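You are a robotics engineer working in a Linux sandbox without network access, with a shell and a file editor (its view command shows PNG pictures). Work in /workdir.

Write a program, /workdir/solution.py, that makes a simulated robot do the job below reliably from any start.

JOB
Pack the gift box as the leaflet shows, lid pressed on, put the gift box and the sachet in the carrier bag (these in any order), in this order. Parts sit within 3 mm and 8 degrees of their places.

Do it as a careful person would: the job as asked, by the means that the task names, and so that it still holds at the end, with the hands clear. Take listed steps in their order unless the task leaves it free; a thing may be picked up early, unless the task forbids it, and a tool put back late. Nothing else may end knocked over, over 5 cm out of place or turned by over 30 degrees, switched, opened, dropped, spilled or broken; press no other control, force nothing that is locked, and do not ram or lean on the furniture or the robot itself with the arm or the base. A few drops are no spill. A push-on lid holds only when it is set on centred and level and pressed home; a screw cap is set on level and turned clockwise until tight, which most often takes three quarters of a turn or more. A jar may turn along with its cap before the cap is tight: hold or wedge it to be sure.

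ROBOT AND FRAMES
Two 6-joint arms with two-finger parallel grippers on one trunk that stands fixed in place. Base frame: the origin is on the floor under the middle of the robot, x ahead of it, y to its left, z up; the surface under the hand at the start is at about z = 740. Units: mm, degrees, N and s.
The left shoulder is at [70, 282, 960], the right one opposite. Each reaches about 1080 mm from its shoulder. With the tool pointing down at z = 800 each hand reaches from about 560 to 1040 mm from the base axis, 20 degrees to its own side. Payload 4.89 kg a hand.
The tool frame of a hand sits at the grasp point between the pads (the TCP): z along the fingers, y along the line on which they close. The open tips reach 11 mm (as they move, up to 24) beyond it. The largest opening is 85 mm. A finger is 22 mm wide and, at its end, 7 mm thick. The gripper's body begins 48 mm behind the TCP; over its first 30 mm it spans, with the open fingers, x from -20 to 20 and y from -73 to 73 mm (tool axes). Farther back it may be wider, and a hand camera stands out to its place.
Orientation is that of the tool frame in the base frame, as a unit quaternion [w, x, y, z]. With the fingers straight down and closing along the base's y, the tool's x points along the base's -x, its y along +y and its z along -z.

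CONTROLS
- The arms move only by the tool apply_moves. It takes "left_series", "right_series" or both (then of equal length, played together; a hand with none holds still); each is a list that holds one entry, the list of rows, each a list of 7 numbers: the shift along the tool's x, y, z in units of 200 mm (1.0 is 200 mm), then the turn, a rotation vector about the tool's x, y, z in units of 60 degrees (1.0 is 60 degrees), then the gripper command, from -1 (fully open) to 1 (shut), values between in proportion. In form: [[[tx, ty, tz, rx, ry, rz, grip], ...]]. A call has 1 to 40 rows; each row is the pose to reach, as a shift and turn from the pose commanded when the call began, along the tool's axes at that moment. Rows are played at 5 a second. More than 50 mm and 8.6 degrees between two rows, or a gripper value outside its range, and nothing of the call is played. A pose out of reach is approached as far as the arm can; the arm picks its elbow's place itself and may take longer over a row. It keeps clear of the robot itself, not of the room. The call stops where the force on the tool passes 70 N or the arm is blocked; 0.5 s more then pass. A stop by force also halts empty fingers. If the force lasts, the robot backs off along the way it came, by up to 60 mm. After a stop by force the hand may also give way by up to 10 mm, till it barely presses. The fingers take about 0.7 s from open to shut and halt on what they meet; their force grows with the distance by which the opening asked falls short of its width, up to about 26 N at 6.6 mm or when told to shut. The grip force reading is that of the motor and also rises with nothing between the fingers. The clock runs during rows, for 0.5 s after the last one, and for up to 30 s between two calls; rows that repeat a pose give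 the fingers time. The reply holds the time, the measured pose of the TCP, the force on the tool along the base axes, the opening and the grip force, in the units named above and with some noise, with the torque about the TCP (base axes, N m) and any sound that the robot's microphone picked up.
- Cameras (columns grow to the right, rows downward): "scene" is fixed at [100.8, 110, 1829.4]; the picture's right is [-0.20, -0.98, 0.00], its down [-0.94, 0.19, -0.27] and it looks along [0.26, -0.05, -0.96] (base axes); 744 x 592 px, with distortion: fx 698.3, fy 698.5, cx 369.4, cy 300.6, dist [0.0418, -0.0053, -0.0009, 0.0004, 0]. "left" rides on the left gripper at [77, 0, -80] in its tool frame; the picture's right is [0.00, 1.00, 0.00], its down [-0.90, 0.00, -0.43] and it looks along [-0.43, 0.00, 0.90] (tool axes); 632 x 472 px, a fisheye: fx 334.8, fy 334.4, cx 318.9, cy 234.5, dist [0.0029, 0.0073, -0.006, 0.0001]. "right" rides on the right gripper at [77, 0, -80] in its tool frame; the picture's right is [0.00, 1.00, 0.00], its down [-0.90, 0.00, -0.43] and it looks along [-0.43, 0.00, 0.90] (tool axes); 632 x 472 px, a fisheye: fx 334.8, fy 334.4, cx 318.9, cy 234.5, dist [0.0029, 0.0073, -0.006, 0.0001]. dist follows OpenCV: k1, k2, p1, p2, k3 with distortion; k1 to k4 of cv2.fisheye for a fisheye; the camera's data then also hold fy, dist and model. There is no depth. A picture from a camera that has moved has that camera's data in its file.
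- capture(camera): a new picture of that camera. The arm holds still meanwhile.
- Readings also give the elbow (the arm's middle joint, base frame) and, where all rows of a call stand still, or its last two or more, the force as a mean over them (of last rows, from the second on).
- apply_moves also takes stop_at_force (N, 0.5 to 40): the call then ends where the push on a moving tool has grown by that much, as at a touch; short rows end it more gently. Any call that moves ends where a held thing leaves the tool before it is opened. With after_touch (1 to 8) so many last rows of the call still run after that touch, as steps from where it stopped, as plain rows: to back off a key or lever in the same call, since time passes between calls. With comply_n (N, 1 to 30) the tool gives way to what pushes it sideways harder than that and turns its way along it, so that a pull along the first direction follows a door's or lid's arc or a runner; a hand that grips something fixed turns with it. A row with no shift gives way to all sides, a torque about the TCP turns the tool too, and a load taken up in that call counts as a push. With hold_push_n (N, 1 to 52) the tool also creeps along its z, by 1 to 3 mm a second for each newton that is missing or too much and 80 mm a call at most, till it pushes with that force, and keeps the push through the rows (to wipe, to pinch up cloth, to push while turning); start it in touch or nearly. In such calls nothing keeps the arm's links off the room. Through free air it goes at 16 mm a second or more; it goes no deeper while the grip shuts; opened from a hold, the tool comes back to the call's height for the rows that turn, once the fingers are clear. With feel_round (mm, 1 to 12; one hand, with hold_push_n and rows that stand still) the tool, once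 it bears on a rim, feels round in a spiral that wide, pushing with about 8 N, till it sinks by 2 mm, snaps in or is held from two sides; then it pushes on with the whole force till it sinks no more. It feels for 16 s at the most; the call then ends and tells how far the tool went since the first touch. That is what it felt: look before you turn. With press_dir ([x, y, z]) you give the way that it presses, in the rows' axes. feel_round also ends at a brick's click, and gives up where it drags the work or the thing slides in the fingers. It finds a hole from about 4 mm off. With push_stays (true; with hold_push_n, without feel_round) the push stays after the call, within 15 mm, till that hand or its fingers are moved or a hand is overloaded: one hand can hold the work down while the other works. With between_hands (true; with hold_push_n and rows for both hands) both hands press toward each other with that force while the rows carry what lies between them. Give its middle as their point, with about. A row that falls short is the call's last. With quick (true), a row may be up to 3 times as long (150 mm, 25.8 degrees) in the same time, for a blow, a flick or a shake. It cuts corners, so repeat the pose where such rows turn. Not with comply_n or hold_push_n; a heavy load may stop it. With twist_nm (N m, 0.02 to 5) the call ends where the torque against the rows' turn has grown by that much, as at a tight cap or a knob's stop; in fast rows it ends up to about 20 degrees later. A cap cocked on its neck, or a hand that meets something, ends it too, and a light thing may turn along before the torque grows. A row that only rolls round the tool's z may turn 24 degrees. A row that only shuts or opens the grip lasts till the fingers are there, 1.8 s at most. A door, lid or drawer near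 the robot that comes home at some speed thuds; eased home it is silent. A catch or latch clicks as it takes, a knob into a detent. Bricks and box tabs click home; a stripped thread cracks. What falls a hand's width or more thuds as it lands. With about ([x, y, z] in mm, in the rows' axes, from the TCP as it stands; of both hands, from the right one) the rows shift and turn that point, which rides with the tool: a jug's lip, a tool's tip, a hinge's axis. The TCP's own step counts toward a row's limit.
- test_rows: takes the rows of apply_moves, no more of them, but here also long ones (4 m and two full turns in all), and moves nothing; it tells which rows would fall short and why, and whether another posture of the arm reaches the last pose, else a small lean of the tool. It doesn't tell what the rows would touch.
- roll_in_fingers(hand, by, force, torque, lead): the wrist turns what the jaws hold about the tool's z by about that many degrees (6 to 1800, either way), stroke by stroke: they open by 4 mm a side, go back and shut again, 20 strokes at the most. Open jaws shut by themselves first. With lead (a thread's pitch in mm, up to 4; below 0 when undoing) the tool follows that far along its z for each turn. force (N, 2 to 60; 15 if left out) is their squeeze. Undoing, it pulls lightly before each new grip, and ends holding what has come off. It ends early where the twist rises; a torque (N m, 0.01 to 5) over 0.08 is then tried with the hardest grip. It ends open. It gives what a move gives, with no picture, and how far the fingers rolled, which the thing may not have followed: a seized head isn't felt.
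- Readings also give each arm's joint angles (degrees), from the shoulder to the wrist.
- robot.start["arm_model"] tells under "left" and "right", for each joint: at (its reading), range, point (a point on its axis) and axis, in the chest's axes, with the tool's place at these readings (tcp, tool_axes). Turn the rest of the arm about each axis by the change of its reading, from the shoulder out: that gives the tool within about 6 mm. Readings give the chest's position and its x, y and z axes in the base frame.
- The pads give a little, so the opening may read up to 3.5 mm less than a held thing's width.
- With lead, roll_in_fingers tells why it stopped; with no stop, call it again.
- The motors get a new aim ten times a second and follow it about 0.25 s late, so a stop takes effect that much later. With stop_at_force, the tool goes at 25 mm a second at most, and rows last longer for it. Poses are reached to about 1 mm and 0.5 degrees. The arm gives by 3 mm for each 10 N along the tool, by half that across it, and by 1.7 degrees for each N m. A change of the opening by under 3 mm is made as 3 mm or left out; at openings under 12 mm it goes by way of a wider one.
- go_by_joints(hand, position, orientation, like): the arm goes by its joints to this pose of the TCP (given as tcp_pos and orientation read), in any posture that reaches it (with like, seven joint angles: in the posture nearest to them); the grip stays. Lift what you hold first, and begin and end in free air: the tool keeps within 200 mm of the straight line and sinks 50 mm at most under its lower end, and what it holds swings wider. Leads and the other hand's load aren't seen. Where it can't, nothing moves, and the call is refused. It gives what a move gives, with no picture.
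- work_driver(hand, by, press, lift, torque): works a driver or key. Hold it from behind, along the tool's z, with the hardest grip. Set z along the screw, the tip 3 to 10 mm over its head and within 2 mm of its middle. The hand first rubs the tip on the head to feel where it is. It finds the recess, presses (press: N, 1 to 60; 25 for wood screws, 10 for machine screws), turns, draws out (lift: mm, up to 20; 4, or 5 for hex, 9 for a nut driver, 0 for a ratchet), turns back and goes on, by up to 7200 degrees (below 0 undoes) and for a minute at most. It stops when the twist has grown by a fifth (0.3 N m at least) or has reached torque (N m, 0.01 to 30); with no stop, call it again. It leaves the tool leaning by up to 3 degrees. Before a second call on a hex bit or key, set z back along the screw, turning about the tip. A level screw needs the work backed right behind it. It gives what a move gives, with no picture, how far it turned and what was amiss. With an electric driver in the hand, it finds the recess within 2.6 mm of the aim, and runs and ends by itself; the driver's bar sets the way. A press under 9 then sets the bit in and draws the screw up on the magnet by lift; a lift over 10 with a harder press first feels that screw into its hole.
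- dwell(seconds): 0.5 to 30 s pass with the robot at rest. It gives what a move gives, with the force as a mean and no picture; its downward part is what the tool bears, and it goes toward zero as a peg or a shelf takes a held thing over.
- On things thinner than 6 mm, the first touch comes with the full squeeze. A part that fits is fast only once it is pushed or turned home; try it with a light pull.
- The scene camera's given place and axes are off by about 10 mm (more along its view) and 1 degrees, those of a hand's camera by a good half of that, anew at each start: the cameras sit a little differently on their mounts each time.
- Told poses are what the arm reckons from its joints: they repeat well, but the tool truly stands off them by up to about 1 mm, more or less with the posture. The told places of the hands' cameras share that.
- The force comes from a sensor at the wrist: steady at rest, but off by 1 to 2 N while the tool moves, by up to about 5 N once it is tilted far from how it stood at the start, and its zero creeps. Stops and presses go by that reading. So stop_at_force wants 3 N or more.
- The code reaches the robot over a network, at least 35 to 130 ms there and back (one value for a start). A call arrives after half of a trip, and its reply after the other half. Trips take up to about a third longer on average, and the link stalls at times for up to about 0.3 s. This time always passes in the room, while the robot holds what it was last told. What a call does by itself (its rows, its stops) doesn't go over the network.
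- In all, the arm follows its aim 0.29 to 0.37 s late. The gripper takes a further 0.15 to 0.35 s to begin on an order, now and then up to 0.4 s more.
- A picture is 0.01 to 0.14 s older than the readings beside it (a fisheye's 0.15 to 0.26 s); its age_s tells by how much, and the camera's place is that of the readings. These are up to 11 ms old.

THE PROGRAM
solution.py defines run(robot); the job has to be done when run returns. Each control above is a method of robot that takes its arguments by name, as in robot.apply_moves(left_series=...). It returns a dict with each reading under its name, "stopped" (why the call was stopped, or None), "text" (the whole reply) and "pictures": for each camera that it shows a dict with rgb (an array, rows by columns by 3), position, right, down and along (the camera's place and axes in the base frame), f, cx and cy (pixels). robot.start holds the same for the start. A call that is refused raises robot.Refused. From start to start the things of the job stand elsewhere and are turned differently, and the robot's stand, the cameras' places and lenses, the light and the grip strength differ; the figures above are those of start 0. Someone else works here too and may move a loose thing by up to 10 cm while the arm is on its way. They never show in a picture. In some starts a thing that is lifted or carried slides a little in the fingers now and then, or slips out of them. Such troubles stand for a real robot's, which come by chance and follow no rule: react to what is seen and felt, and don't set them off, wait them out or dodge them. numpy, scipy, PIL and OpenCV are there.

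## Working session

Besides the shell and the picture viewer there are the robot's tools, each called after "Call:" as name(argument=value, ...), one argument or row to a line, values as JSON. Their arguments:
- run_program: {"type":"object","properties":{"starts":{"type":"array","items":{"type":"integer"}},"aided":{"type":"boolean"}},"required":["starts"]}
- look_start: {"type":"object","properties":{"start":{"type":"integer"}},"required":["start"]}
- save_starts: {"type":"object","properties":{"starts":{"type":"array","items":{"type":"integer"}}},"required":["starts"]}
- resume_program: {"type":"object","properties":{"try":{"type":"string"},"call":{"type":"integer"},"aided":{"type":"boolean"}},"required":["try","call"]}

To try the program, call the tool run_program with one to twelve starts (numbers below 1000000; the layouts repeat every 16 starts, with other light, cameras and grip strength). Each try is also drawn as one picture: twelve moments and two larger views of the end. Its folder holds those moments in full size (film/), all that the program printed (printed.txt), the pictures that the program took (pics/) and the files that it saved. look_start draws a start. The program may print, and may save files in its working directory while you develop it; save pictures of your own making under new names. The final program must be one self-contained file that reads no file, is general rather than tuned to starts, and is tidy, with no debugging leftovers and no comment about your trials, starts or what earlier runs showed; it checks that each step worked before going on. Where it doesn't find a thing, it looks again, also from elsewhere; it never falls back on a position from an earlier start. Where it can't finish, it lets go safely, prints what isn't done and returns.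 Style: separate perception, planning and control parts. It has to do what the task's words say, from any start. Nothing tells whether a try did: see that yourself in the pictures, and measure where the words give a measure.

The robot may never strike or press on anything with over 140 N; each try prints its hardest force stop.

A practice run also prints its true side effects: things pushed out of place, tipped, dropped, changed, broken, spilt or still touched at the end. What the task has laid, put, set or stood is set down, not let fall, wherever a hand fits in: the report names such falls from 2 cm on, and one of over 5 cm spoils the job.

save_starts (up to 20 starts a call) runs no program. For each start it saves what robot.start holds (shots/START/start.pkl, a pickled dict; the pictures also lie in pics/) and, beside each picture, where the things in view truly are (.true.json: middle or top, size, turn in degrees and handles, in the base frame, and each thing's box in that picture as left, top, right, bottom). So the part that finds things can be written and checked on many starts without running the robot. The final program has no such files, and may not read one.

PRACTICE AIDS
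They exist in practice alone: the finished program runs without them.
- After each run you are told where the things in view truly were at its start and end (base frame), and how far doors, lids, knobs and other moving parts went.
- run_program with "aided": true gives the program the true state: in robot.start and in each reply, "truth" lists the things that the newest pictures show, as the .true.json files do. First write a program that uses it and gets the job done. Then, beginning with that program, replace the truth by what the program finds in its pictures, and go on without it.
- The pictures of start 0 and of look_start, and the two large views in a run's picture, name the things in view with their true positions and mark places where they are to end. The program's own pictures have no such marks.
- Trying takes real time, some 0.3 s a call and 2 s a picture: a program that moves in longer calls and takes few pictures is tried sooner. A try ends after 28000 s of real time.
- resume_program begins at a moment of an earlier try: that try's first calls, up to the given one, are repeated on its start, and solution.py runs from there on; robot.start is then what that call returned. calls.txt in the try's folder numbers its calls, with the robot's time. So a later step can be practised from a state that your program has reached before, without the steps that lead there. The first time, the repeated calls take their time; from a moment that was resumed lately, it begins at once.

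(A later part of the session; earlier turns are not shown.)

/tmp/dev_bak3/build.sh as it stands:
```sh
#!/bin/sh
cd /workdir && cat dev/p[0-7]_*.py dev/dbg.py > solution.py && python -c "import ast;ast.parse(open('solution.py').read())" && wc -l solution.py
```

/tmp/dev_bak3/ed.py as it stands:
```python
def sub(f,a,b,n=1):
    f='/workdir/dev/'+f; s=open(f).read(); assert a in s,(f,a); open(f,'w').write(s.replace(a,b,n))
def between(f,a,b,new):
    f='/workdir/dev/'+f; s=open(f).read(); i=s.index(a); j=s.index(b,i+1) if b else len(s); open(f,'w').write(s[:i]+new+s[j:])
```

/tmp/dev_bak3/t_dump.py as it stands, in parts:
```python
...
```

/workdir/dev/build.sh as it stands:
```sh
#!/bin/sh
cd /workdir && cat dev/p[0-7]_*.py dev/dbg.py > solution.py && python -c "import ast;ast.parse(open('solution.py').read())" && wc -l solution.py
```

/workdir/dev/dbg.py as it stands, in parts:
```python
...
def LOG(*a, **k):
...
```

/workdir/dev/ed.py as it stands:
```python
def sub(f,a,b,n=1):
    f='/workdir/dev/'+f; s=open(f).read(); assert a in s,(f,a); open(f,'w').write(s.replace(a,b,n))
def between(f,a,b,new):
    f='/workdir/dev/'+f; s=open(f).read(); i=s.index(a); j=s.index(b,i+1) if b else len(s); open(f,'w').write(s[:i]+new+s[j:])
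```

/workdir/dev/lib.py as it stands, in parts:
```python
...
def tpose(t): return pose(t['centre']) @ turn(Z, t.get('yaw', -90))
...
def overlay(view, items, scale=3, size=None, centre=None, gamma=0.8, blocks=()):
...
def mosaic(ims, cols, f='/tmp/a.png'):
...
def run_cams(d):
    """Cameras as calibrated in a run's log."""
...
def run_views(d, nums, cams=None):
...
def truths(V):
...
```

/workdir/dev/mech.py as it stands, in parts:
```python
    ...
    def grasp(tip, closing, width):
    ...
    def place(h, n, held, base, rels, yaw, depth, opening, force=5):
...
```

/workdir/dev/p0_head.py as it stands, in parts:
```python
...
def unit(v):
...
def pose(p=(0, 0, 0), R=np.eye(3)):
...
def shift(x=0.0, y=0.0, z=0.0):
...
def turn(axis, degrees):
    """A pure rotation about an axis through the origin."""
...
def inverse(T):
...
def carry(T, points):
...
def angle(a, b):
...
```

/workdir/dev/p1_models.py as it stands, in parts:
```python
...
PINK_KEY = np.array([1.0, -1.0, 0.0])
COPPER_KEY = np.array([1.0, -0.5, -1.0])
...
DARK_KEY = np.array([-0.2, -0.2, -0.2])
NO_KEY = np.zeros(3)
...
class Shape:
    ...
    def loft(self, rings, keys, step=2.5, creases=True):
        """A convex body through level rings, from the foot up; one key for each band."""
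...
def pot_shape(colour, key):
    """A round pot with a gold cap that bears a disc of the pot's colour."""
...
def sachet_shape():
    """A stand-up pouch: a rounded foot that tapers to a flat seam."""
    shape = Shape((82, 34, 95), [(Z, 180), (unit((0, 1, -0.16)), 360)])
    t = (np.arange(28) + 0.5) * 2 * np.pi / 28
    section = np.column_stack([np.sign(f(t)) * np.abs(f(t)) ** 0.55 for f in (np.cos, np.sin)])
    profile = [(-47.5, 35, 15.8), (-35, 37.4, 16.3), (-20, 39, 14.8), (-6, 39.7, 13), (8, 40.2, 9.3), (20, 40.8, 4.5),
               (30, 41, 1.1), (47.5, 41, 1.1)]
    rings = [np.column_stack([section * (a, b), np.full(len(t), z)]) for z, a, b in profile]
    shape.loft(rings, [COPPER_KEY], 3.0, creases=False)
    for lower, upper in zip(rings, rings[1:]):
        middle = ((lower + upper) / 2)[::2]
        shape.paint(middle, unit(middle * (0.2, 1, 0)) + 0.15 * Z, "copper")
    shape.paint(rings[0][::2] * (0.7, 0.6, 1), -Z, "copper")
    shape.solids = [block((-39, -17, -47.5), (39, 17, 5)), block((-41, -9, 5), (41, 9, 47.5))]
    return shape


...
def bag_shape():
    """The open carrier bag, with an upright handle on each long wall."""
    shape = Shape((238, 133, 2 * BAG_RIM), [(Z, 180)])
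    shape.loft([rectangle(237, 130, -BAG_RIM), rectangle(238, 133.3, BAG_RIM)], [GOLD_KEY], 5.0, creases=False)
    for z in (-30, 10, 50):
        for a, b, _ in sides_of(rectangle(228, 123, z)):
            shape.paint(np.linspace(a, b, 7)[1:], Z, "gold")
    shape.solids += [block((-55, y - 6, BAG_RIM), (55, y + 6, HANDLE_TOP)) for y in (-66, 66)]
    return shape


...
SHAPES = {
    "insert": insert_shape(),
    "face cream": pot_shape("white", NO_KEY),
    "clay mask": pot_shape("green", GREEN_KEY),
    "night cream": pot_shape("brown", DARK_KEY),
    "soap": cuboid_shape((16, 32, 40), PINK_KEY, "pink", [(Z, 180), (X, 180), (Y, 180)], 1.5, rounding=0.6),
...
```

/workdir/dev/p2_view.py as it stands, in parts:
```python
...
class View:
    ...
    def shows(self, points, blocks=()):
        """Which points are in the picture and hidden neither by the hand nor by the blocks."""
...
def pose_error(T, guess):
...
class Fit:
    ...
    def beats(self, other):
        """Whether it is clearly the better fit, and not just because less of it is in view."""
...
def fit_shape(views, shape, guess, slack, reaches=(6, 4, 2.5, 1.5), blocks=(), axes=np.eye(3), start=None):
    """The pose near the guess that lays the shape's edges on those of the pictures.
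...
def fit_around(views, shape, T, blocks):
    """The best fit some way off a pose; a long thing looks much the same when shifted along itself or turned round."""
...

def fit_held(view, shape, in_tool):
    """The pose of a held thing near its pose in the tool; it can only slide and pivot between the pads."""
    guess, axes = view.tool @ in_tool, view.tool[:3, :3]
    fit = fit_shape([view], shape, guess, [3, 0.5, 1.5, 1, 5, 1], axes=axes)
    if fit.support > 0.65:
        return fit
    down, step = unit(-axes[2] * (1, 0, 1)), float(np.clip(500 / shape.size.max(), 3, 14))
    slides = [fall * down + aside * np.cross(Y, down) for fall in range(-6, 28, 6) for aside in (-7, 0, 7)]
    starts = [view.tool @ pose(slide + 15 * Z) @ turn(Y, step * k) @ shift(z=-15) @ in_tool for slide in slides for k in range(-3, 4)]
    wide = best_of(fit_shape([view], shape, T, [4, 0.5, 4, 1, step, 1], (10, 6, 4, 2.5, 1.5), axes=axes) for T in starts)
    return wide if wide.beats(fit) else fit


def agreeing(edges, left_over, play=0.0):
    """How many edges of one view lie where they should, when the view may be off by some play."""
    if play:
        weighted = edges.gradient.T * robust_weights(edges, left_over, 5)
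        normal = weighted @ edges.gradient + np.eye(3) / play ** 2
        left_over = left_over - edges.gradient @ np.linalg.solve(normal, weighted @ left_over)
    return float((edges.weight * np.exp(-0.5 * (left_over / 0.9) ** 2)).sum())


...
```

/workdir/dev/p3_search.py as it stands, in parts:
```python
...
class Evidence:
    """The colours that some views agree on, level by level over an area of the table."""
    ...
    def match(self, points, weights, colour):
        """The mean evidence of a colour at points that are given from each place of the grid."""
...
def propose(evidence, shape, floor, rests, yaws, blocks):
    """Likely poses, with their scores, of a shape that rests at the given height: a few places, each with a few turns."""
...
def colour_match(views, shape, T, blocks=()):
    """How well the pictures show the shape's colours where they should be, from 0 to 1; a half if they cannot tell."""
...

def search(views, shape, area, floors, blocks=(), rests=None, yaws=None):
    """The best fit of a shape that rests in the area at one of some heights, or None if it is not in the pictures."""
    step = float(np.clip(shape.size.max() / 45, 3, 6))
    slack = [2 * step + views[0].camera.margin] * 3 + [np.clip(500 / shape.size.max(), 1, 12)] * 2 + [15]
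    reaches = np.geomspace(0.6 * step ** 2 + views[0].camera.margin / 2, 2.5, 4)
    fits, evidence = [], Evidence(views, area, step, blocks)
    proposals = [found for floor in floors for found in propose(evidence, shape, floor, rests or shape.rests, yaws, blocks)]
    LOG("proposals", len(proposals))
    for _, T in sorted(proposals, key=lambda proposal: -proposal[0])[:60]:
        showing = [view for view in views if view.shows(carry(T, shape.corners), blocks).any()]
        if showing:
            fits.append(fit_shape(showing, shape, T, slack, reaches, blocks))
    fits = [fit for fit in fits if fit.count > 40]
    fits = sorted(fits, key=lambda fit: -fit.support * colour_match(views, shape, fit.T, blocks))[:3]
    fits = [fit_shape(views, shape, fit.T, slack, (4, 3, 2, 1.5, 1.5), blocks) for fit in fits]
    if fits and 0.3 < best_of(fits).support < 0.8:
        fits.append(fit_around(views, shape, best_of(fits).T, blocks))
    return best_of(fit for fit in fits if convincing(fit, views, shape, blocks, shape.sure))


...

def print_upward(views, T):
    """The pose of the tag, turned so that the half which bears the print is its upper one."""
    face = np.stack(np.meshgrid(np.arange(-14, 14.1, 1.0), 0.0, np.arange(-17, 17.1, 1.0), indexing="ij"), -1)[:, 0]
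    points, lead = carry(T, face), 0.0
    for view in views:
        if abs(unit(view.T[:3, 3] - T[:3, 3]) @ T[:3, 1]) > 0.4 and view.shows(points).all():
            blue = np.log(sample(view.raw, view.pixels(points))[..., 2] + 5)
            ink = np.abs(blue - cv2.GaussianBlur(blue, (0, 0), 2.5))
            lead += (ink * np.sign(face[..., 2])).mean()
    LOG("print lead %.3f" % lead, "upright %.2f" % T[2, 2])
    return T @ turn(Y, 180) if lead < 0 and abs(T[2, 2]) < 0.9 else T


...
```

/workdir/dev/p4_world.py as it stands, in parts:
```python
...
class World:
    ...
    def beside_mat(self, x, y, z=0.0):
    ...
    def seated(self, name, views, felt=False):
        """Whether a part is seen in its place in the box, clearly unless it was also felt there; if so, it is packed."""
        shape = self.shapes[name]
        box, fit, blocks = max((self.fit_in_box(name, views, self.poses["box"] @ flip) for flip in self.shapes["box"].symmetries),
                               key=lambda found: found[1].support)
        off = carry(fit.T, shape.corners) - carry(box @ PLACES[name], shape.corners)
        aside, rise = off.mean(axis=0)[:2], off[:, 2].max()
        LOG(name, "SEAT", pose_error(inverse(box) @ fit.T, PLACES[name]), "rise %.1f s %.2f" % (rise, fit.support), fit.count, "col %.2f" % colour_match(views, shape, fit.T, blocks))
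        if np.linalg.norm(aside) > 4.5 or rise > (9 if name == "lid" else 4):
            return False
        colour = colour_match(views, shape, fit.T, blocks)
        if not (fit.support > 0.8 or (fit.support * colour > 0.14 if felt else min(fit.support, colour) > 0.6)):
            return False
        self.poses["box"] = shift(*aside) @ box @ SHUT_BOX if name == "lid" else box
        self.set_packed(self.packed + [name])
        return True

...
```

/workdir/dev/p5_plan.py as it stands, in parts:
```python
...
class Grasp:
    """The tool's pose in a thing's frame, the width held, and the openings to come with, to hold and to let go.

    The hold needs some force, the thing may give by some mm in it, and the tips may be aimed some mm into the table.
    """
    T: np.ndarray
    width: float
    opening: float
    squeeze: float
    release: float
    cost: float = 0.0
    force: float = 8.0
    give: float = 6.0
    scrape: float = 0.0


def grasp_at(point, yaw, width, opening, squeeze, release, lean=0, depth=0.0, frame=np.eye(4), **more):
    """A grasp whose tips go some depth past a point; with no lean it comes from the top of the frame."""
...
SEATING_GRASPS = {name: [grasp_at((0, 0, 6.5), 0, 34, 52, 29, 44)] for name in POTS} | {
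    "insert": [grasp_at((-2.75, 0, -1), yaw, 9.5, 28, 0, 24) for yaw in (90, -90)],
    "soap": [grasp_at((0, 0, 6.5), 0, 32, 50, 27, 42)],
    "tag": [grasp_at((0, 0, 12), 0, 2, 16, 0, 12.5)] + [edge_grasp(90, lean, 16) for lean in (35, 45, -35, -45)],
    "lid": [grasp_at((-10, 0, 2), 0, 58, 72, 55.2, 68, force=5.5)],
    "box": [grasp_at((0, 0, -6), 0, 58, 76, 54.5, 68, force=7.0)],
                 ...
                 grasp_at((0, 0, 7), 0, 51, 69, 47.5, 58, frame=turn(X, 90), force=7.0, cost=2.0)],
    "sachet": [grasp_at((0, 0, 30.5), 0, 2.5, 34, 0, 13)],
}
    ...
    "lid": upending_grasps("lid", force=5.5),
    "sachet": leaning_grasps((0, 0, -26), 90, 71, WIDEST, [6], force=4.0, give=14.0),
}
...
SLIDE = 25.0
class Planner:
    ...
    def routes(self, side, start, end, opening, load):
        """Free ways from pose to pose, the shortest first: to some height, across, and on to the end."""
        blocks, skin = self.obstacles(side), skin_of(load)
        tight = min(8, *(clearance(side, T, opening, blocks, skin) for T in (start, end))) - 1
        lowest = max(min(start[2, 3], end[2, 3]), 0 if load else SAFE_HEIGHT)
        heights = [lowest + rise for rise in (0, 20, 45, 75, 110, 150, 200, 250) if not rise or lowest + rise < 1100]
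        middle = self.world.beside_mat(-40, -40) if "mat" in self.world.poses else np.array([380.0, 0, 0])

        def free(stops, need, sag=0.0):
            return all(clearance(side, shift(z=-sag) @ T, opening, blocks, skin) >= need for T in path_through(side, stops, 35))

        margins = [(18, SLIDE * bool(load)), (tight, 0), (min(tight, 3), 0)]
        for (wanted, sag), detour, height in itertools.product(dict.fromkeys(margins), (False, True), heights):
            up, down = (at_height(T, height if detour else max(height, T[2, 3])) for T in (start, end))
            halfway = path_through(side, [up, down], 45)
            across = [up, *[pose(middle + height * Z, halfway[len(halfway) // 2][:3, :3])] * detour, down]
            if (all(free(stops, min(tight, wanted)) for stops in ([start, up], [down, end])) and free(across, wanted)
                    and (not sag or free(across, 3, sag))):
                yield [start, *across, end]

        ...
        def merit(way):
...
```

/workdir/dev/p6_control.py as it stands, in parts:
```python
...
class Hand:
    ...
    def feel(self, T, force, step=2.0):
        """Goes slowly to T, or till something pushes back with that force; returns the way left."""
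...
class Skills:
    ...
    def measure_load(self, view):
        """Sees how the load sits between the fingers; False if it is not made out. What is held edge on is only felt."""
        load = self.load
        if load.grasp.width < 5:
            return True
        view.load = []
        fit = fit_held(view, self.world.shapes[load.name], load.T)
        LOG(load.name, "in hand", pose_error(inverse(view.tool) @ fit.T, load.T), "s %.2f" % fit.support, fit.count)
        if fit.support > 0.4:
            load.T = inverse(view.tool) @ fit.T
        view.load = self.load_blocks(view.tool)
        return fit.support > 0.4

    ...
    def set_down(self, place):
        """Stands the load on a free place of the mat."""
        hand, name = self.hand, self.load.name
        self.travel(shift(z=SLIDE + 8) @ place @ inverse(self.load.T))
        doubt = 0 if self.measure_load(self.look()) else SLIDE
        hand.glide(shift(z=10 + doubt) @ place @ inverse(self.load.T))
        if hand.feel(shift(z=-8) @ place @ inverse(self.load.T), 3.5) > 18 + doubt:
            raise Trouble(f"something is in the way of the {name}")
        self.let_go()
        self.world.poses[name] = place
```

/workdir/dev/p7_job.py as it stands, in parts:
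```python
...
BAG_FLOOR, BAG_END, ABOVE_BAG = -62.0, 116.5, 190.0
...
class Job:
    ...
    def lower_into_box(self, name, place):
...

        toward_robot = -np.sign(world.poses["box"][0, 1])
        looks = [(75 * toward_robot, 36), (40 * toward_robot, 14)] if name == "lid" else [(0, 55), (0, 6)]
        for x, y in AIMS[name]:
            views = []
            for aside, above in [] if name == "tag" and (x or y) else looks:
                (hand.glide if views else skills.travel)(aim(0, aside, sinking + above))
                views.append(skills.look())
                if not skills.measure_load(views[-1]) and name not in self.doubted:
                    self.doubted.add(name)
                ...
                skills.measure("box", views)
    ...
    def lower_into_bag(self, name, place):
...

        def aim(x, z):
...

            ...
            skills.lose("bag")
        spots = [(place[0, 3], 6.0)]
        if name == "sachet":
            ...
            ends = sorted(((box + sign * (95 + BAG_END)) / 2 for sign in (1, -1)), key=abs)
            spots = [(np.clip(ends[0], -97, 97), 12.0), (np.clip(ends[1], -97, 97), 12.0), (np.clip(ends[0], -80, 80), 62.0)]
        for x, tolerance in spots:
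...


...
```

```bash
cd /workdir && cp -r dev/bak3 dev/bak4 && cp dev/p[0-7]_*.py dev/bak4/ && cat > /tmp/e.py <<'EOF'
exec(open('/workdir/dev/ed.py').read())
sub('p1_models.py','pot_shape("brown", DARK_KEY)','pot_shape("brown", PINK_KEY)')
sub('p1_models.py','''    shape.loft(rings, [COPPER_KEY], 3.0, creases=False)
''','''    shape.loft(rings, [COPPER_KEY], 3.0, creases=False)
    x, z, level = shape.edges[:, 0], shape.edges[:, 2], np.abs(shape.edges[:, 5]) < 0.01
    label, hollow = (np.abs(x) < 24) & (np.abs(z + 15) < 25), level & (np.abs(z - 25) < 10)
    shape.edges[label, 15:18] = NO_KEY
    shape.edges, shape.sure = shape.edges[~hollow], 0.45
''')
sub('p1_models.py','"""A stand-up pouch: a rounded foot that tapers to a flat seam."""','"""A stand-up pouch: a rounded foot with a white label, and a hollow shoulder that tapers to a flat seam."""')
sub('p1_models.py','''for y in (-66, 66)]
''','''for y in (-66, 66)]
    shape.sure = 0.45
''')
# move fit_held behind colour_match
s=open('/workdir/dev/p2_view.py').read()
a=s.index('def fit_held('); b=s.index('def agreeing(')
open('/workdir/dev/p2_view.py','w').write(s[:a]+s[b:])
between('p3_search.py','def search(','def print_upward(','''def merit(fit, views, shape, blocks=()):
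    """How much speaks for a fit, by its edges and its colours."""
    return fit.support * colour_match(views, shape, fit.T, blocks)


def convincing(fit, views, shape, blocks, support):
    return fit.support > support and colour_match(views, shape, fit.T, blocks) > 0.35


def search(views, shape, area, floors, blocks=(), rests=None, yaws=None):
    """The best fit of a shape that rests in the area at one of some heights, or None if it is not in the pictures."""
    def ranked(fits):
        return sorted((fit for fit in fits if fit.count > 40), key=lambda fit: -merit(fit, views, shape, blocks))

    step = float(np.clip(shape.size.max() / 45, 3, 6))
    slack = [2 * step + views[0].camera.margin] * 3 + [np.clip(500 / shape.size.max(), 1, 12)] * 2 + [15]
    reaches = np.geomspace(0.6 * step ** 2 + views[0].camera.margin / 2, 2.5, 4)
    fits, evidence = [], Evidence(views, area, step, blocks)
    proposals = [found for floor in floors for found in propose(evidence, shape, floor, rests or shape.rests, yaws, blocks)]
    LOG("proposals", len(proposals))
    for _, T in sorted(proposals, key=lambda proposal: -proposal[0])[:60]:
        showing = [view for view in views if view.shows(carry(T, shape.corners), blocks).any()]
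        if showing:
            fits.append(fit_shape(showing, shape, T, slack, reaches, blocks))
    fits = ranked(fit_shape(views, shape, fit.T, slack, (4, 3, 2, 1.5, 1.5), blocks) for fit in ranked(fits)[:3])
    if fits and 0.3 < fits[0].support < 0.8:
        fits = ranked([*fits, fit_around(views, shape, fits[0].T, blocks)])
    return next((fit for fit in fits if convincing(fit, views, shape, blocks, shape.sure)), None)


def fit_held(view, shape, in_tool):
    """The pose of a held thing near its pose in the tool; it can only slide and pivot between the pads."""
    guess, axes = view.tool @ in_tool, view.tool[:3, :3]
    fit = fit_shape([view], shape, guess, [3, 0.5, 1.5, 1, 5, 1], axes=axes)
    if fit.support > 0.65:
        return fit
    down, step = unit(-axes[2] * (1, 0, 1)), float(np.clip(500 / shape.size.max(), 3, 14))
    slides = [fall * down + aside * np.cross(Y, down) for fall in range(-6, 28, 6) for aside in (-7, 0, 7)]
    starts = [view.tool @ pose(slide + 15 * Z) @ turn(Y, step * k) @ shift(z=-15) @ in_tool for slide in slides for k in range(-3, 4)]
    fits = [fit_shape([view], shape, T, [4, 0.5, 4, 1, step, 1], (10, 6, 4, 2.5, 1.5), axes=axes) for T in starts]
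    return max([fit] + [other for other in fits if other.beats(fit)], key=lambda fit: merit(fit, [view], shape))


''')
sub('p5_plan.py','''    The hold needs some force, the thing may give by some mm in it, and the tips may be aimed some mm into the table.
''','''    The hold needs some force, the thing may give by some mm in it, and the tips may be aimed some mm into the table.
    In a blind grasp the camera cannot measure the thing, because it is edge on or squeezed out of shape.
''')
sub('p5_plan.py','''    scrape: float = 0.0
''','''    scrape: float = 0.0
    blind: bool = False
''')
sub('p5_plan.py','[grasp_at((0, 0, 12), 0, 2, 16, 0, 12.5)]','[grasp_at((0, 0, 12), 0, 2, 16, 0, 12.5, blind=True)]')
sub('p5_plan.py','[grasp_at((0, 0, 30.5), 0, 2.5, 34, 0, 13)]','[grasp_at((0, 0, 30.5), 0, 2.5, 34, 0, 13, blind=True)]')
sub('p5_plan.py','force=4.0, give=14.0)','force=4.0, give=14.0, blind=True)')
sub('p5_plan.py','''        middle = self.world.beside_mat(-40, -40) if "mat" in self.world.poses else np.array([380.0, 0, 0])
''','''        middle = self.world.beside_mat(0, -40) if "mat" in self.world.poses else np.array([420.0, 0, 0])
        detours = [[], [middle - 40 * X], [middle + 60 * X]]
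''')
sub('p5_plan.py','itertools.product(dict.fromkeys(margins), (False, True), heights)','itertools.product(dict.fromkeys(margins), detours, heights)')
sub('p5_plan.py','''*[pose(middle + height * Z, halfway[len(halfway) // 2][:3, :3])] * detour, down]''','''*(pose(point + height * Z, halfway[len(halfway) // 2][:3, :3]) for point in detour), down]''')
sub('p6_control.py','''        """Sees how the load sits between the fingers; False if it is not made out. What is held edge on is only felt."""
        load = self.load
        if load.grasp.width < 5:
            return True
''','''        """Sees how the load sits between the fingers; False if it is not made out."""
        load = self.load
        if load.grasp.blind:
            return False
''')
sub('p6_control.py','''        if hand.feel(shift(z=-8) @ place @ inverse(self.load.T), 3.5) > 18 + doubt:''','''        if hand.feel(shift(z=-15) @ place @ inverse(self.load.T), 3.5) > 25 + doubt:''')
sub('p7_job.py','''                if not skills.measure_load(views[-1]) and name not in self.doubted:''','''                if not (skills.measure_load(views[-1]) or skills.load.grasp.blind or name in self.doubted):''')
sub('p7_job.py','''        spots = [(place[0, 3], 6.0)]''','''        spots = [(place[0, 3], SLIDE)]''')
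sub('p7_job.py','''[(np.clip(ends[0], -97, 97), 12.0), (np.clip(ends[1], -97, 97), 12.0), (np.clip(ends[0], -80, 80), 62.0)]''','''[(np.clip(ends[0], -97, 97), SLIDE + 8), (np.clip(ends[0], -80, 80), 51 + SLIDE)]''')
EOF
python3 /tmp/e.py; sh dev/build.sh; grep -n "ends\b" dev/p7_job.py
```

```text
2406 solution.py
223:        """Takes a thing and, if need be, sets it down on the way; returns the carry that ends at the goal."""
226:            ends = goal()
227:            start = self.held() if skills.load else self.planner.resting_holds(name, world.where(name), toward=ends)
228:            transfer = self.choose(name, start, ends)
386:            ends = sorted(((box + sign * (95 + BAG_END)) / 2 for sign in (1, -1)), key=abs)
387:            spots = [(np.clip(ends[0], -97, 97), SLIDE + 8), (np.clip(ends[0], -80, 80), 51 + SLIDE)]
```

```bash
cd /workdir && cat > /tmp/e.py <<'EOF'
exec(open('/workdir/dev/ed.py').read())
between('p7_job.py','''            box = float(np.clip(self.bagged''','''        for x, tolerance in spots:''','''            box = float(np.clip(self.bagged["box"][0, 3], -21, 21))
            gap = float(np.clip((box - np.copysign(95 + BAG_END, box)) / 2, -97, 97))
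            spots = [(gap, SLIDE + 8), (0.8 * gap, SLIDE + SHAPES["shut box"].size[2])]
''')
EOF
python3 /tmp/e.py; sed -n 380,398p dev/p7_job.py; python3 - <<'EOF'
import glob,re,collections,numpy as np
D=collections.defaultdict(list)
for f in sorted(glob.glob('/workdir/runs/02[5-9]_*/log.txt')):
    L=open(f).read().split('\n')
    for a,b in zip(L,L[1:]):
        m=re.match(r'(.*) SEAT .*rise (\S+) s (\S+) (\d+) col (\S+)',a)
        if m and int(m[4])<400: D[m[1]].append((round(float(m[3])*float(m[5]),2),m[3],m[5],m[2],f[14:26],'T' if 'TROUBLE' in b else ''))
for k,v in D.items(): print(k,len(v),sorted(v)[:4])
EOF
```

```text
        skills.measure_load(view)
        if world.gone("bag", view):
            skills.lose("bag")
        spots = [(place[0, 3], SLIDE)]
        if name == "sachet":
            box = float(np.clip(self.bagged["box"][0, 3], -21, 21))
            gap = float(np.clip((box - np.copysign(95 + BAG_END, box)) / 2, -97, 97))
            spots = [(gap, SLIDE + 8), (0.8 * gap, SLIDE + SHAPES["shut box"].size[2])]
        for x, tolerance in spots:
            skills.travel(aim(x, ABOVE_BAG))
            skills.measure_load(skills.look())
            hand.glide(aim(x, ABOVE_BAG))
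            short = hand.feel(aim(x, -6), 3.5, 4) - 6
            LOG(name, "BAG short %.1f" % short)
            skills.check_load()
            if short < tolerance:
                return
            hand.glide(aim(x, ABOVE_BAG), 10)
        raise Trouble(f"the {name} met something on its way into the bag")
insert 32 [(0.16, '0.35', '0.45', '5.2', '025_start100', 'T'), (0.58, '0.91', '0.64', '0.7', '025_start102', ''), (0.62, '0.94', '0.66', '0.1', '026_start108', ''), (0.65, '0.88', '0.74', '0.5', '025_start100', '')]
face cream 30 [(0.15, '0.49', '0.30', '-2.8', '026_start100', ''), (0.58, '0.76', '0.76', '2.3', '026_start100', ''), (0.61, '0.82', '0.75', '1.9', '027_start113', ''), (0.62, '0.79', '0.79', '1.8', '026_start97/', '')]
clay mask 31 [(0.02, '0.38', '0.06', '0.5', '026_start106', ''), (0.03, '0.44', '0.07', '-1.8', '026_start106', ''), (0.63, '0.77', '0.82', '1.1', '027_start113', ''), (0.63, '0.79', '0.80', '1.8', '027_start120', '')]
night cream 36 [(0.03, '0.31', '0.11', '-0.2', '027_start112', ''), (0.03, '0.32', '0.10', '-0.8', '026_start108', ''), (0.03, '0.35', '0.09', '-2.0', '026_start108', ''), (0.03, '0.36', '0.09', '-1.8', '026_start108', '')]
soap 28 [(0.73, '0.93', '0.79', '1.8', '026_start97/', ''), (0.74, '0.92', '0.80', '2.7', '026_start106', ''), (0.75, '0.90', '0.83', '2.3', '026_start100', ''), (0.76, '0.88', '0.86', '2.8', '026_start104', '')]
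tag 30 [(0.05, '0.21', '0.24', '0.2', '027_start117', ''), (0.05, '0.27', '0.20', '2.0', '027_start118', ''), (0.24, '0.54', '0.44', '1.2', '026_start105', ''), (0.24, '0.55', '0.43', '0.5', '026_start97/', '')]
lid 28 [(0.25, '0.54', '0.46', '3.8', '025_start101', ''), (0.41, '0.54', '0.75', '0.5', '026_start111', ''), (0.45, '0.58', '0.78', '2.0', '026_start104', ''), (0.5, '0.62', '0.80', '1.1', '027_start113', '')]
```

```bash
cd /workdir && python3 - <<'EOF'
import glob,re,collections,numpy as np
D=collections.defaultdict(list)
for f in sorted(glob.glob('/workdir/runs/02[5-9]_*/log.txt')):
    L=open(f).read().split('\n'); rec=False
    for a,b in zip(L,L[1:]):
        if a.startswith('====='): rec='recover' in a
        m=re.match(r'(.*) SEAT .*rise (\S+) s (\S+) (\d+) col (\S+)',a)
        if m and not rec: D[m[1]].append((round(float(m[3])*float(m[5]),2),m[3],m[5],m[2],f[14:26],'T' if 'TROUBLE' in b else ''))
for k,v in D.items(): print(k,len(v),sorted(v)[:5])
EOF
```

```text
insert 32 [(0.16, '0.35', '0.45', '5.2', '025_start100', 'T'), (0.58, '0.91', '0.64', '0.7', '025_start102', ''), (0.62, '0.94', '0.66', '0.1', '026_start108', ''), (0.65, '0.88', '0.74', '0.5', '025_start100', ''), (0.65, '0.93', '0.70', '0.9', '025_start96/', '')]
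face cream 29 [(0.58, '0.76', '0.76', '2.3', '026_start100', ''), (0.61, '0.82', '0.75', '1.9', '027_start113', ''), (0.62, '0.79', '0.79', '1.8', '026_start97/', ''), (0.62, '0.79', '0.79', '3.3', '025_start98/', ''), (0.62, '0.81', '0.77', '1.5', '027_start120', '')]
clay mask 29 [(0.63, '0.77', '0.82', '1.1', '027_start113', ''), (0.63, '0.79', '0.80', '1.8', '027_start120', ''), (0.64, '0.77', '0.83', '1.7', '026_start100', ''), (0.66, '0.80', '0.83', '1.8', '026_start104', ''), (0.69, '0.78', '0.88', '1.2', '027_start116', '')]
night cream 29 [(0.11, '0.38', '0.28', '-0.1', '027_start108', 'T'), (0.45, '0.61', '0.73', '0.6', '027_start113', ''), (0.53, '0.66', '0.80', '0.7', '026_start97/', ''), (0.53, '0.67', '0.79', '1.6', '026_start100', ''), (0.54, '0.63', '0.85', '2.3', '025_start98/', '')]
soap 28 [(0.73, '0.93', '0.79', '1.8', '026_start97/', ''), (0.74, '0.92', '0.80', '2.7', '026_start106', ''), (0.75, '0.90', '0.83', '2.3', '026_start100', ''), (0.76, '0.88', '0.86', '2.8', '026_start104', ''), (0.77, '0.89', '0.87', '2.3', '027_start113', '')]
tag 28 [(0.24, '0.54', '0.44', '1.2', '026_start105', ''), (0.24, '0.55', '0.43', '0.5', '026_start97/', ''), (0.28, '0.53', '0.53', '0.5', '027_start113', ''), (0.3, '0.67', '0.45', '0.6', '027_start112', ''), (0.36, '0.51', '0.71', '0.8', '026_start107', '')]
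lid 28 [(0.25, '0.54', '0.46', '3.8', '025_start101', ''), (0.41, '0.54', '0.75', '0.5', '026_start111', ''), (0.45, '0.58', '0.78', '2.0', '026_start104', ''), (0.5, '0.62', '0.80', '1.1', '027_start113', ''), (0.6, '0.73', '0.82', '1.1', '026_start100', '')]
```

```bash
cd /workdir && cat > /tmp/e.py <<'EOF'
exec(open('/workdir/dev/ed.py').read())
sub('p4_world.py','''        colour = colour_match(views, shape, fit.T, blocks)
        if not (fit.support > 0.8 or (fit.support * colour > 0.14 if felt else min(fit.support, colour) > 0.6)):''','''        colour, bar = colour_match(views, shape, fit.T, blocks), 0.14 if name in ("tag", "lid") else 0.28
        if not (fit.support > 0.8 or (fit.support * colour > bar if felt else min(fit.support, colour) > 0.6)):''')
EOF
python3 /tmp/e.py; cat > dev/t_held.py <<'EOF'
exec(open('/workdir/dev/t_dump.py').read())
import re
rng=np.random.default_rng(0); n=0; res=collections.defaultdict(list)
for d in sorted(glob.glob('/workdir/runs/'+sys.argv[1])):
    cams=run_cams(d); L=open(d+'/log.txt').read().split('\n')
    for a,b,c in zip(L,L[1:],L[2:]):
        m=re.match(r'(.*) in hand \[(.*)\] s (\S+)',b)
        if not(m and 'capture' in a and c.startswith('box refit')) or m[1]=='tag': continue
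        name=m[1]; v=run_views(d,[int(a.split()[0][1:])],cams)[0]; t=truths([v]).get(name)
        if not t: continue
        sh=SHAPES[name]; true=carry(inverse(v.tool),t['centre'])
        T0=min((inverse(g.T) for g in SEATING_GRASPS[name]),key=lambda T:-fit_shape([v],sh,v.tool@T,[3, 0.5, 1.5, 1, 5, 1], axes=v.tool[:3,:3]).support)
        slid=np.linalg.norm(true-T0[:3,3])
        f=fit_held(v,sh,T0); e=np.linalg.norm(f.T[:3,3]-t['centre']); res[name].append((e,f.support))
        if e>2.5 or slid>4: print(d[-12:],a.split()[0],name,'slid %.1f err %.1f s %.2f tilt %.0f/%s'%(slid,e,f.support,angle(f.T[:3,2],Z),t.get('tilt')),flush=True)
for k,v in res.items(): print(k,len(v),np.percentile(v,[0,5,50,95,100],axis=0).T)
EOF
time python3 dev/t_held.py "02[567]_*"
```

```text
025_start100 #137 insert slid 48.8 err 48.6 s 0.30 tilt 1/0
025_start100 #139 insert slid 48.4 err 48.5 s 0.33 tilt 7/7
025_start100 #147 insert slid 48.1 err 48.0 s 0.33 tilt 1/1
025_start100 #149 insert slid 48.8 err 53.4 s 0.34 tilt 11/7
025_start100 #157 insert slid 48.5 err 48.4 s 0.35 tilt 1/1
025_start100 #159 insert slid 48.2 err 52.9 s 0.34 tilt 8/7
025_start100 #167 insert slid 48.3 err 48.2 s 0.37 tilt 1/2
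025_start100 #169 insert slid 48.8 err 48.9 s 0.29 tilt 1/2
025_start100 #218 insert slid 48.7 err 48.5 s 0.32 tilt 0/0
025_start100 #220 insert slid 48.5 err 48.5 s 0.30 tilt 0/0
025_start100 #228 insert slid 48.7 err 48.8 s 0.33 tilt 1/1
025_start100 #230 insert slid 48.4 err 48.4 s 0.30 tilt 1/1
025_start100 #238 insert slid 48.0 err 47.7 s 0.33 tilt 1/1
025_start100 #240 insert slid 48.0 err 48.1 s 0.44 tilt 10/1
025_start100 #248 insert slid 48.6 err 48.3 s 0.33 tilt 1/1
025_start100 #250 insert slid 48.5 err 48.4 s 0.31 tilt 2/1
025_start100 #935 face cream slid 2.2 err 2.8 s 0.83 tilt 1/1
025_start101 #167 face cream slid 1.0 err 2.8 s 0.87 tilt 0/0
025_start101 #191 clay mask slid 2.2 err 2.9 s 0.87 tilt 0/0
025_start101 #193 clay mask slid 2.2 err 3.1 s 0.87 tilt 0/0
025_start101 #242 night cream slid 10.2 err 1.8 s 0.66 tilt 0/2
025_start101 #244 night cream slid 9.9 err 1.0 s 0.73 tilt 1/2
025_start101 #252 night cream slid 9.6 err 1.4 s 0.68 tilt 0/1
025_start101 #254 night cream slid 10.0 err 2.9 s 0.71 tilt 1/1
025_start101 #262 night cream slid 9.4 err 1.5 s 0.67 tilt 1/1
025_start101 #264 night cream slid 10.1 err 3.0 s 0.71 tilt 8/8
025_start101 #272 night cream slid 10.0 err 2.9 s 0.68 tilt 1/1
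025_start101 #274 night cream slid 9.3 err 1.4 s 0.68 tilt 21/23
025_start103 #167 face cream slid 7.3 err 6.0 s 0.84 tilt 0/0
025_start103 #169 face cream slid 6.8 err 5.6 s 0.85 tilt 0/0
025_start103 #243 night cream slid 5.7 err 5.9 s 0.79 tilt 0/0
025_start103 #245 night cream slid 6.1 err 6.3 s 0.73 tilt 1/0
/025_start98 #180 night cream slid 3.4 err 3.1 s 0.76 tilt 1/0
/025_start98 #182 night cream slid 3.2 err 2.8 s 0.75 tilt 0/1
/025_start98 #206 soap slid 2.9 err 2.6 s 0.72 tilt 0/0
/025_start99 #123 face cream slid 2.0 err 2.6 s 0.84 tilt 0/0
026_start101 #165 face cream slid 1.1 err 2.6 s 0.87 tilt 0/0
026_start106 #366 soap slid 6.9 err 1.8 s 0.78 tilt 1/1
026_start106 #368 soap slid 7.3 err 1.7 s 0.88 tilt 3/3
027_start105 #98 insert slid 8.2 err 7.9 s 0.34 tilt 2/0
027_start105 #100 insert slid 8.3 err 6.6 s 0.40 tilt 8/1
027_start105 #152 clay mask slid 1.1 err 2.6 s 0.88 tilt 1/1
027_start105 #247 soap slid 9.4 err 2.2 s 0.80 tilt 1/1
027_start105 #249 soap slid 9.5 err 2.8 s 0.86 tilt 2/2
027_start114 #126 face cream slid 3.1 err 2.5 s 0.85 tilt 1/0
insert 78 [[ 0.21  0.39  1.12 48.61 53.37]
 [ 0.29  0.31  0.66  0.75  0.81]]
face cream 116 [[0.58 0.87 1.61 2.54 5.96]
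 [0.74 0.75 0.83 0.87 0.9 ]]
clay mask 58 [[0.27 0.66 1.52 2.5  3.05]
 [0.62 0.68 0.83 0.88 0.9 ]]
night cream 66 [[0.43 0.48 1.16 2.96 6.35]
 [0.62 0.65 0.73 0.79 0.83]]
soap 56 [[0.35 0.45 1.11 2.27 2.77]
 [0.57 0.69 0.81 0.88 0.88]]
lid 56 [[0.17 0.31 0.88 2.09 2.14]
 [0.43 0.47 0.73 0.89 0.9 ]]
real	2m35.966s
user	2m32.335s
sys	0m0.518s
```

```bash
cd /workdir && sed -n 93,133p runs/027_start105/log.txt | grep "insert\|feel" | cut -c1-170; cat > /tmp/t.py <<'EOF'
exec(open('/workdir/dev/t_dump.py').read())
d='/workdir/runs/027_start105'
V=run_views(d,[98,100]); sh=SHAPES['insert']; ims=[]
for v in V:
    t=truths([v])['insert']; print(t, carry(inverse(v.tool),t['centre']), [inverse(g.T)[:3,3] for g in SEATING_GRASPS['insert']])
    T=tpose(t); f=fit_shape([v],sh,T,[2,2,2,2,2,2]); print(f.support,f.count, pose_error(f.T,T))
    ims.append(overlay(v,[(sh,f.T)],1.5))
    for g in SEATING_GRASPS['insert']:
        f=fit_held(v,sh,inverse(g.T)); print('  ',f.support,f.count,pose_error(f.T,T),colour_match([v],sh,f.T))
mosaic(ims,2)
EOF
python3 /tmp/t.py
```

```text
===== pack the insert 0 
insert transfers 4 [('right', 0.7, True), ('left', 0.7, True), ('right', 1.4, True), ('left', 1.7, True)]
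insert refit 1 [np.float64(0.87), np.float64(0.87)] 350 col 1.01 moved [ 0.22  0.06 -0.11] err [-0.3  0.6 -0.2] tilt 0.0
insert newest 0.87 350
insert refit 2 [np.float64(0.9), np.float64(0.89)] 758 col 1.00 moved [0.06 0.12 0.13] err [-0.3  0.7 -0. ] tilt 0.0
insert newest 0.92 408
insert refit 3 [np.float64(0.9), np.float64(0.88)] 1128 col 1.01 moved [0.02 0.01 0.13] err [-0.2  0.7  0.1] tilt 0.0
insert newest 0.88 370
TRUTH insert [357.0, -16.0, 758.0] -> [356.0, -16.0, 782.0] 0
insert lifted, error [-0.43  0.    0.43 -0.    0.12 -0.  ]
insert in hand [ 0.    0.19  5.22 -0.04 -0.86  0.13] s 0.81 335
insert in hand [ 0.34  0.08 -0.17 -0.1   0.51 -0.09] s 0.69 335
TRUTH insert [401.0, 121.0, 782.0] -> [401.0, 123.0, 778.0] 1
TRUTH insert [401.0, 123.0, 779.0] -> [401.0, 122.0, 762.0] 0
insert PECK 0 0 short 0.5
insert SEAT [ 0.28 -0.15  0.24  0.19 -0.3  -0.2 ] rise 0.8 s 0.92 342 col 0.85
{'name': 'black box insert', 'centre': [401.0, 122.0, 827.0], 'size': [176.0, 44.0, 24.0], 'yaw': 2.0, 'tilt': 0, 'foot_top_z': [815.0, 839.0]} [ 0.57 -3.21 29.09] [array([-0.  , -2.75, 23.49]), array([-0.  ,  2.75, 23.49])]
0.8098557345540939 335 [-0.77  1.04 -0.04  1.15  0.05 -0.54]
   0.8086857275005699 335 [-0.72  1.04 -0.07  1.05  0.09 -0.52] 0.9529093845432471
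   0.34182443306415405 331 [ -5.88  -1.41   5.13  -0.71   3.3  179.23] 0.8385742182685975
{'name': 'black box insert', 'centre': [401.0, 121.0, 782.0], 'size': [176.0, 44.0, 24.0], 'yaw': 2.0, 'tilt': 1, 'foot_top_z': [769.0, 795.0]} [ 0.49 -3.18 29.33] [array([-0.  , -2.75, 23.49]), array([-0.  ,  2.75, 23.49])]
0.6867764509587413 336 [-0.72  0.55  0.37 -0.36 -0.22 -0.43]
   0.6880038156862212 335 [-0.7   0.63  0.31 -0.17 -0.26 -0.47] 0.9549052110809746
   0.4008205456516852 343 [ -5.98  -0.77  -2.67  -1.22  12.34 178.95] 0.8133556658645882
```

View /tmp/a.png

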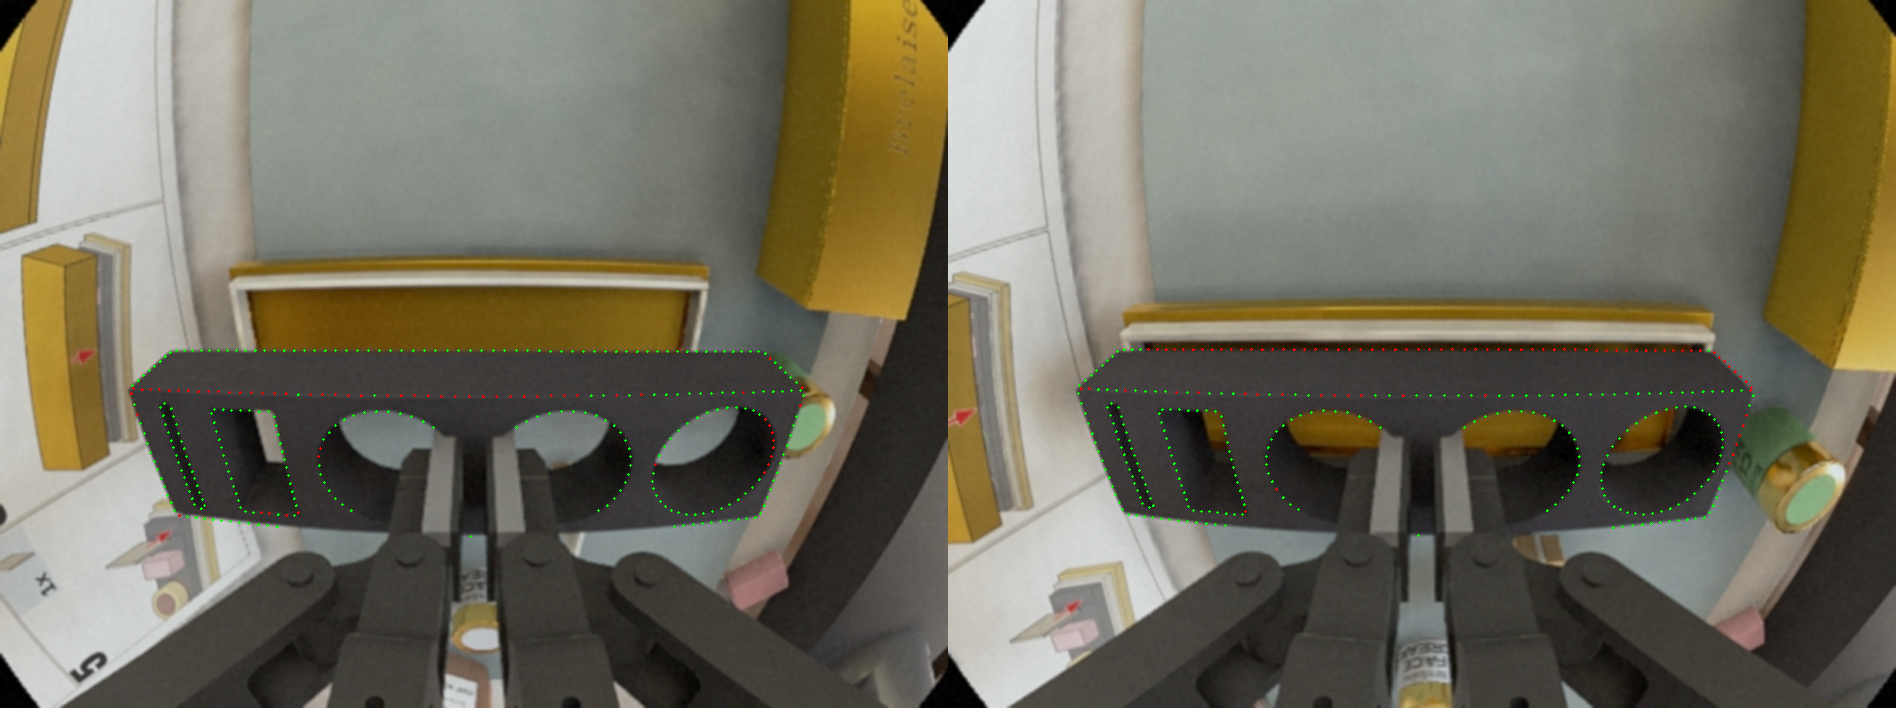

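```bash
cd /workdir && sh dev/build.sh && python3 -c "import ast;ast.parse(open('solution.py').read())" && rm -rf runs/0[01][1-8]_*/pics runs/02[0-7]_*/pics
```

```text
2406 solution.py
```

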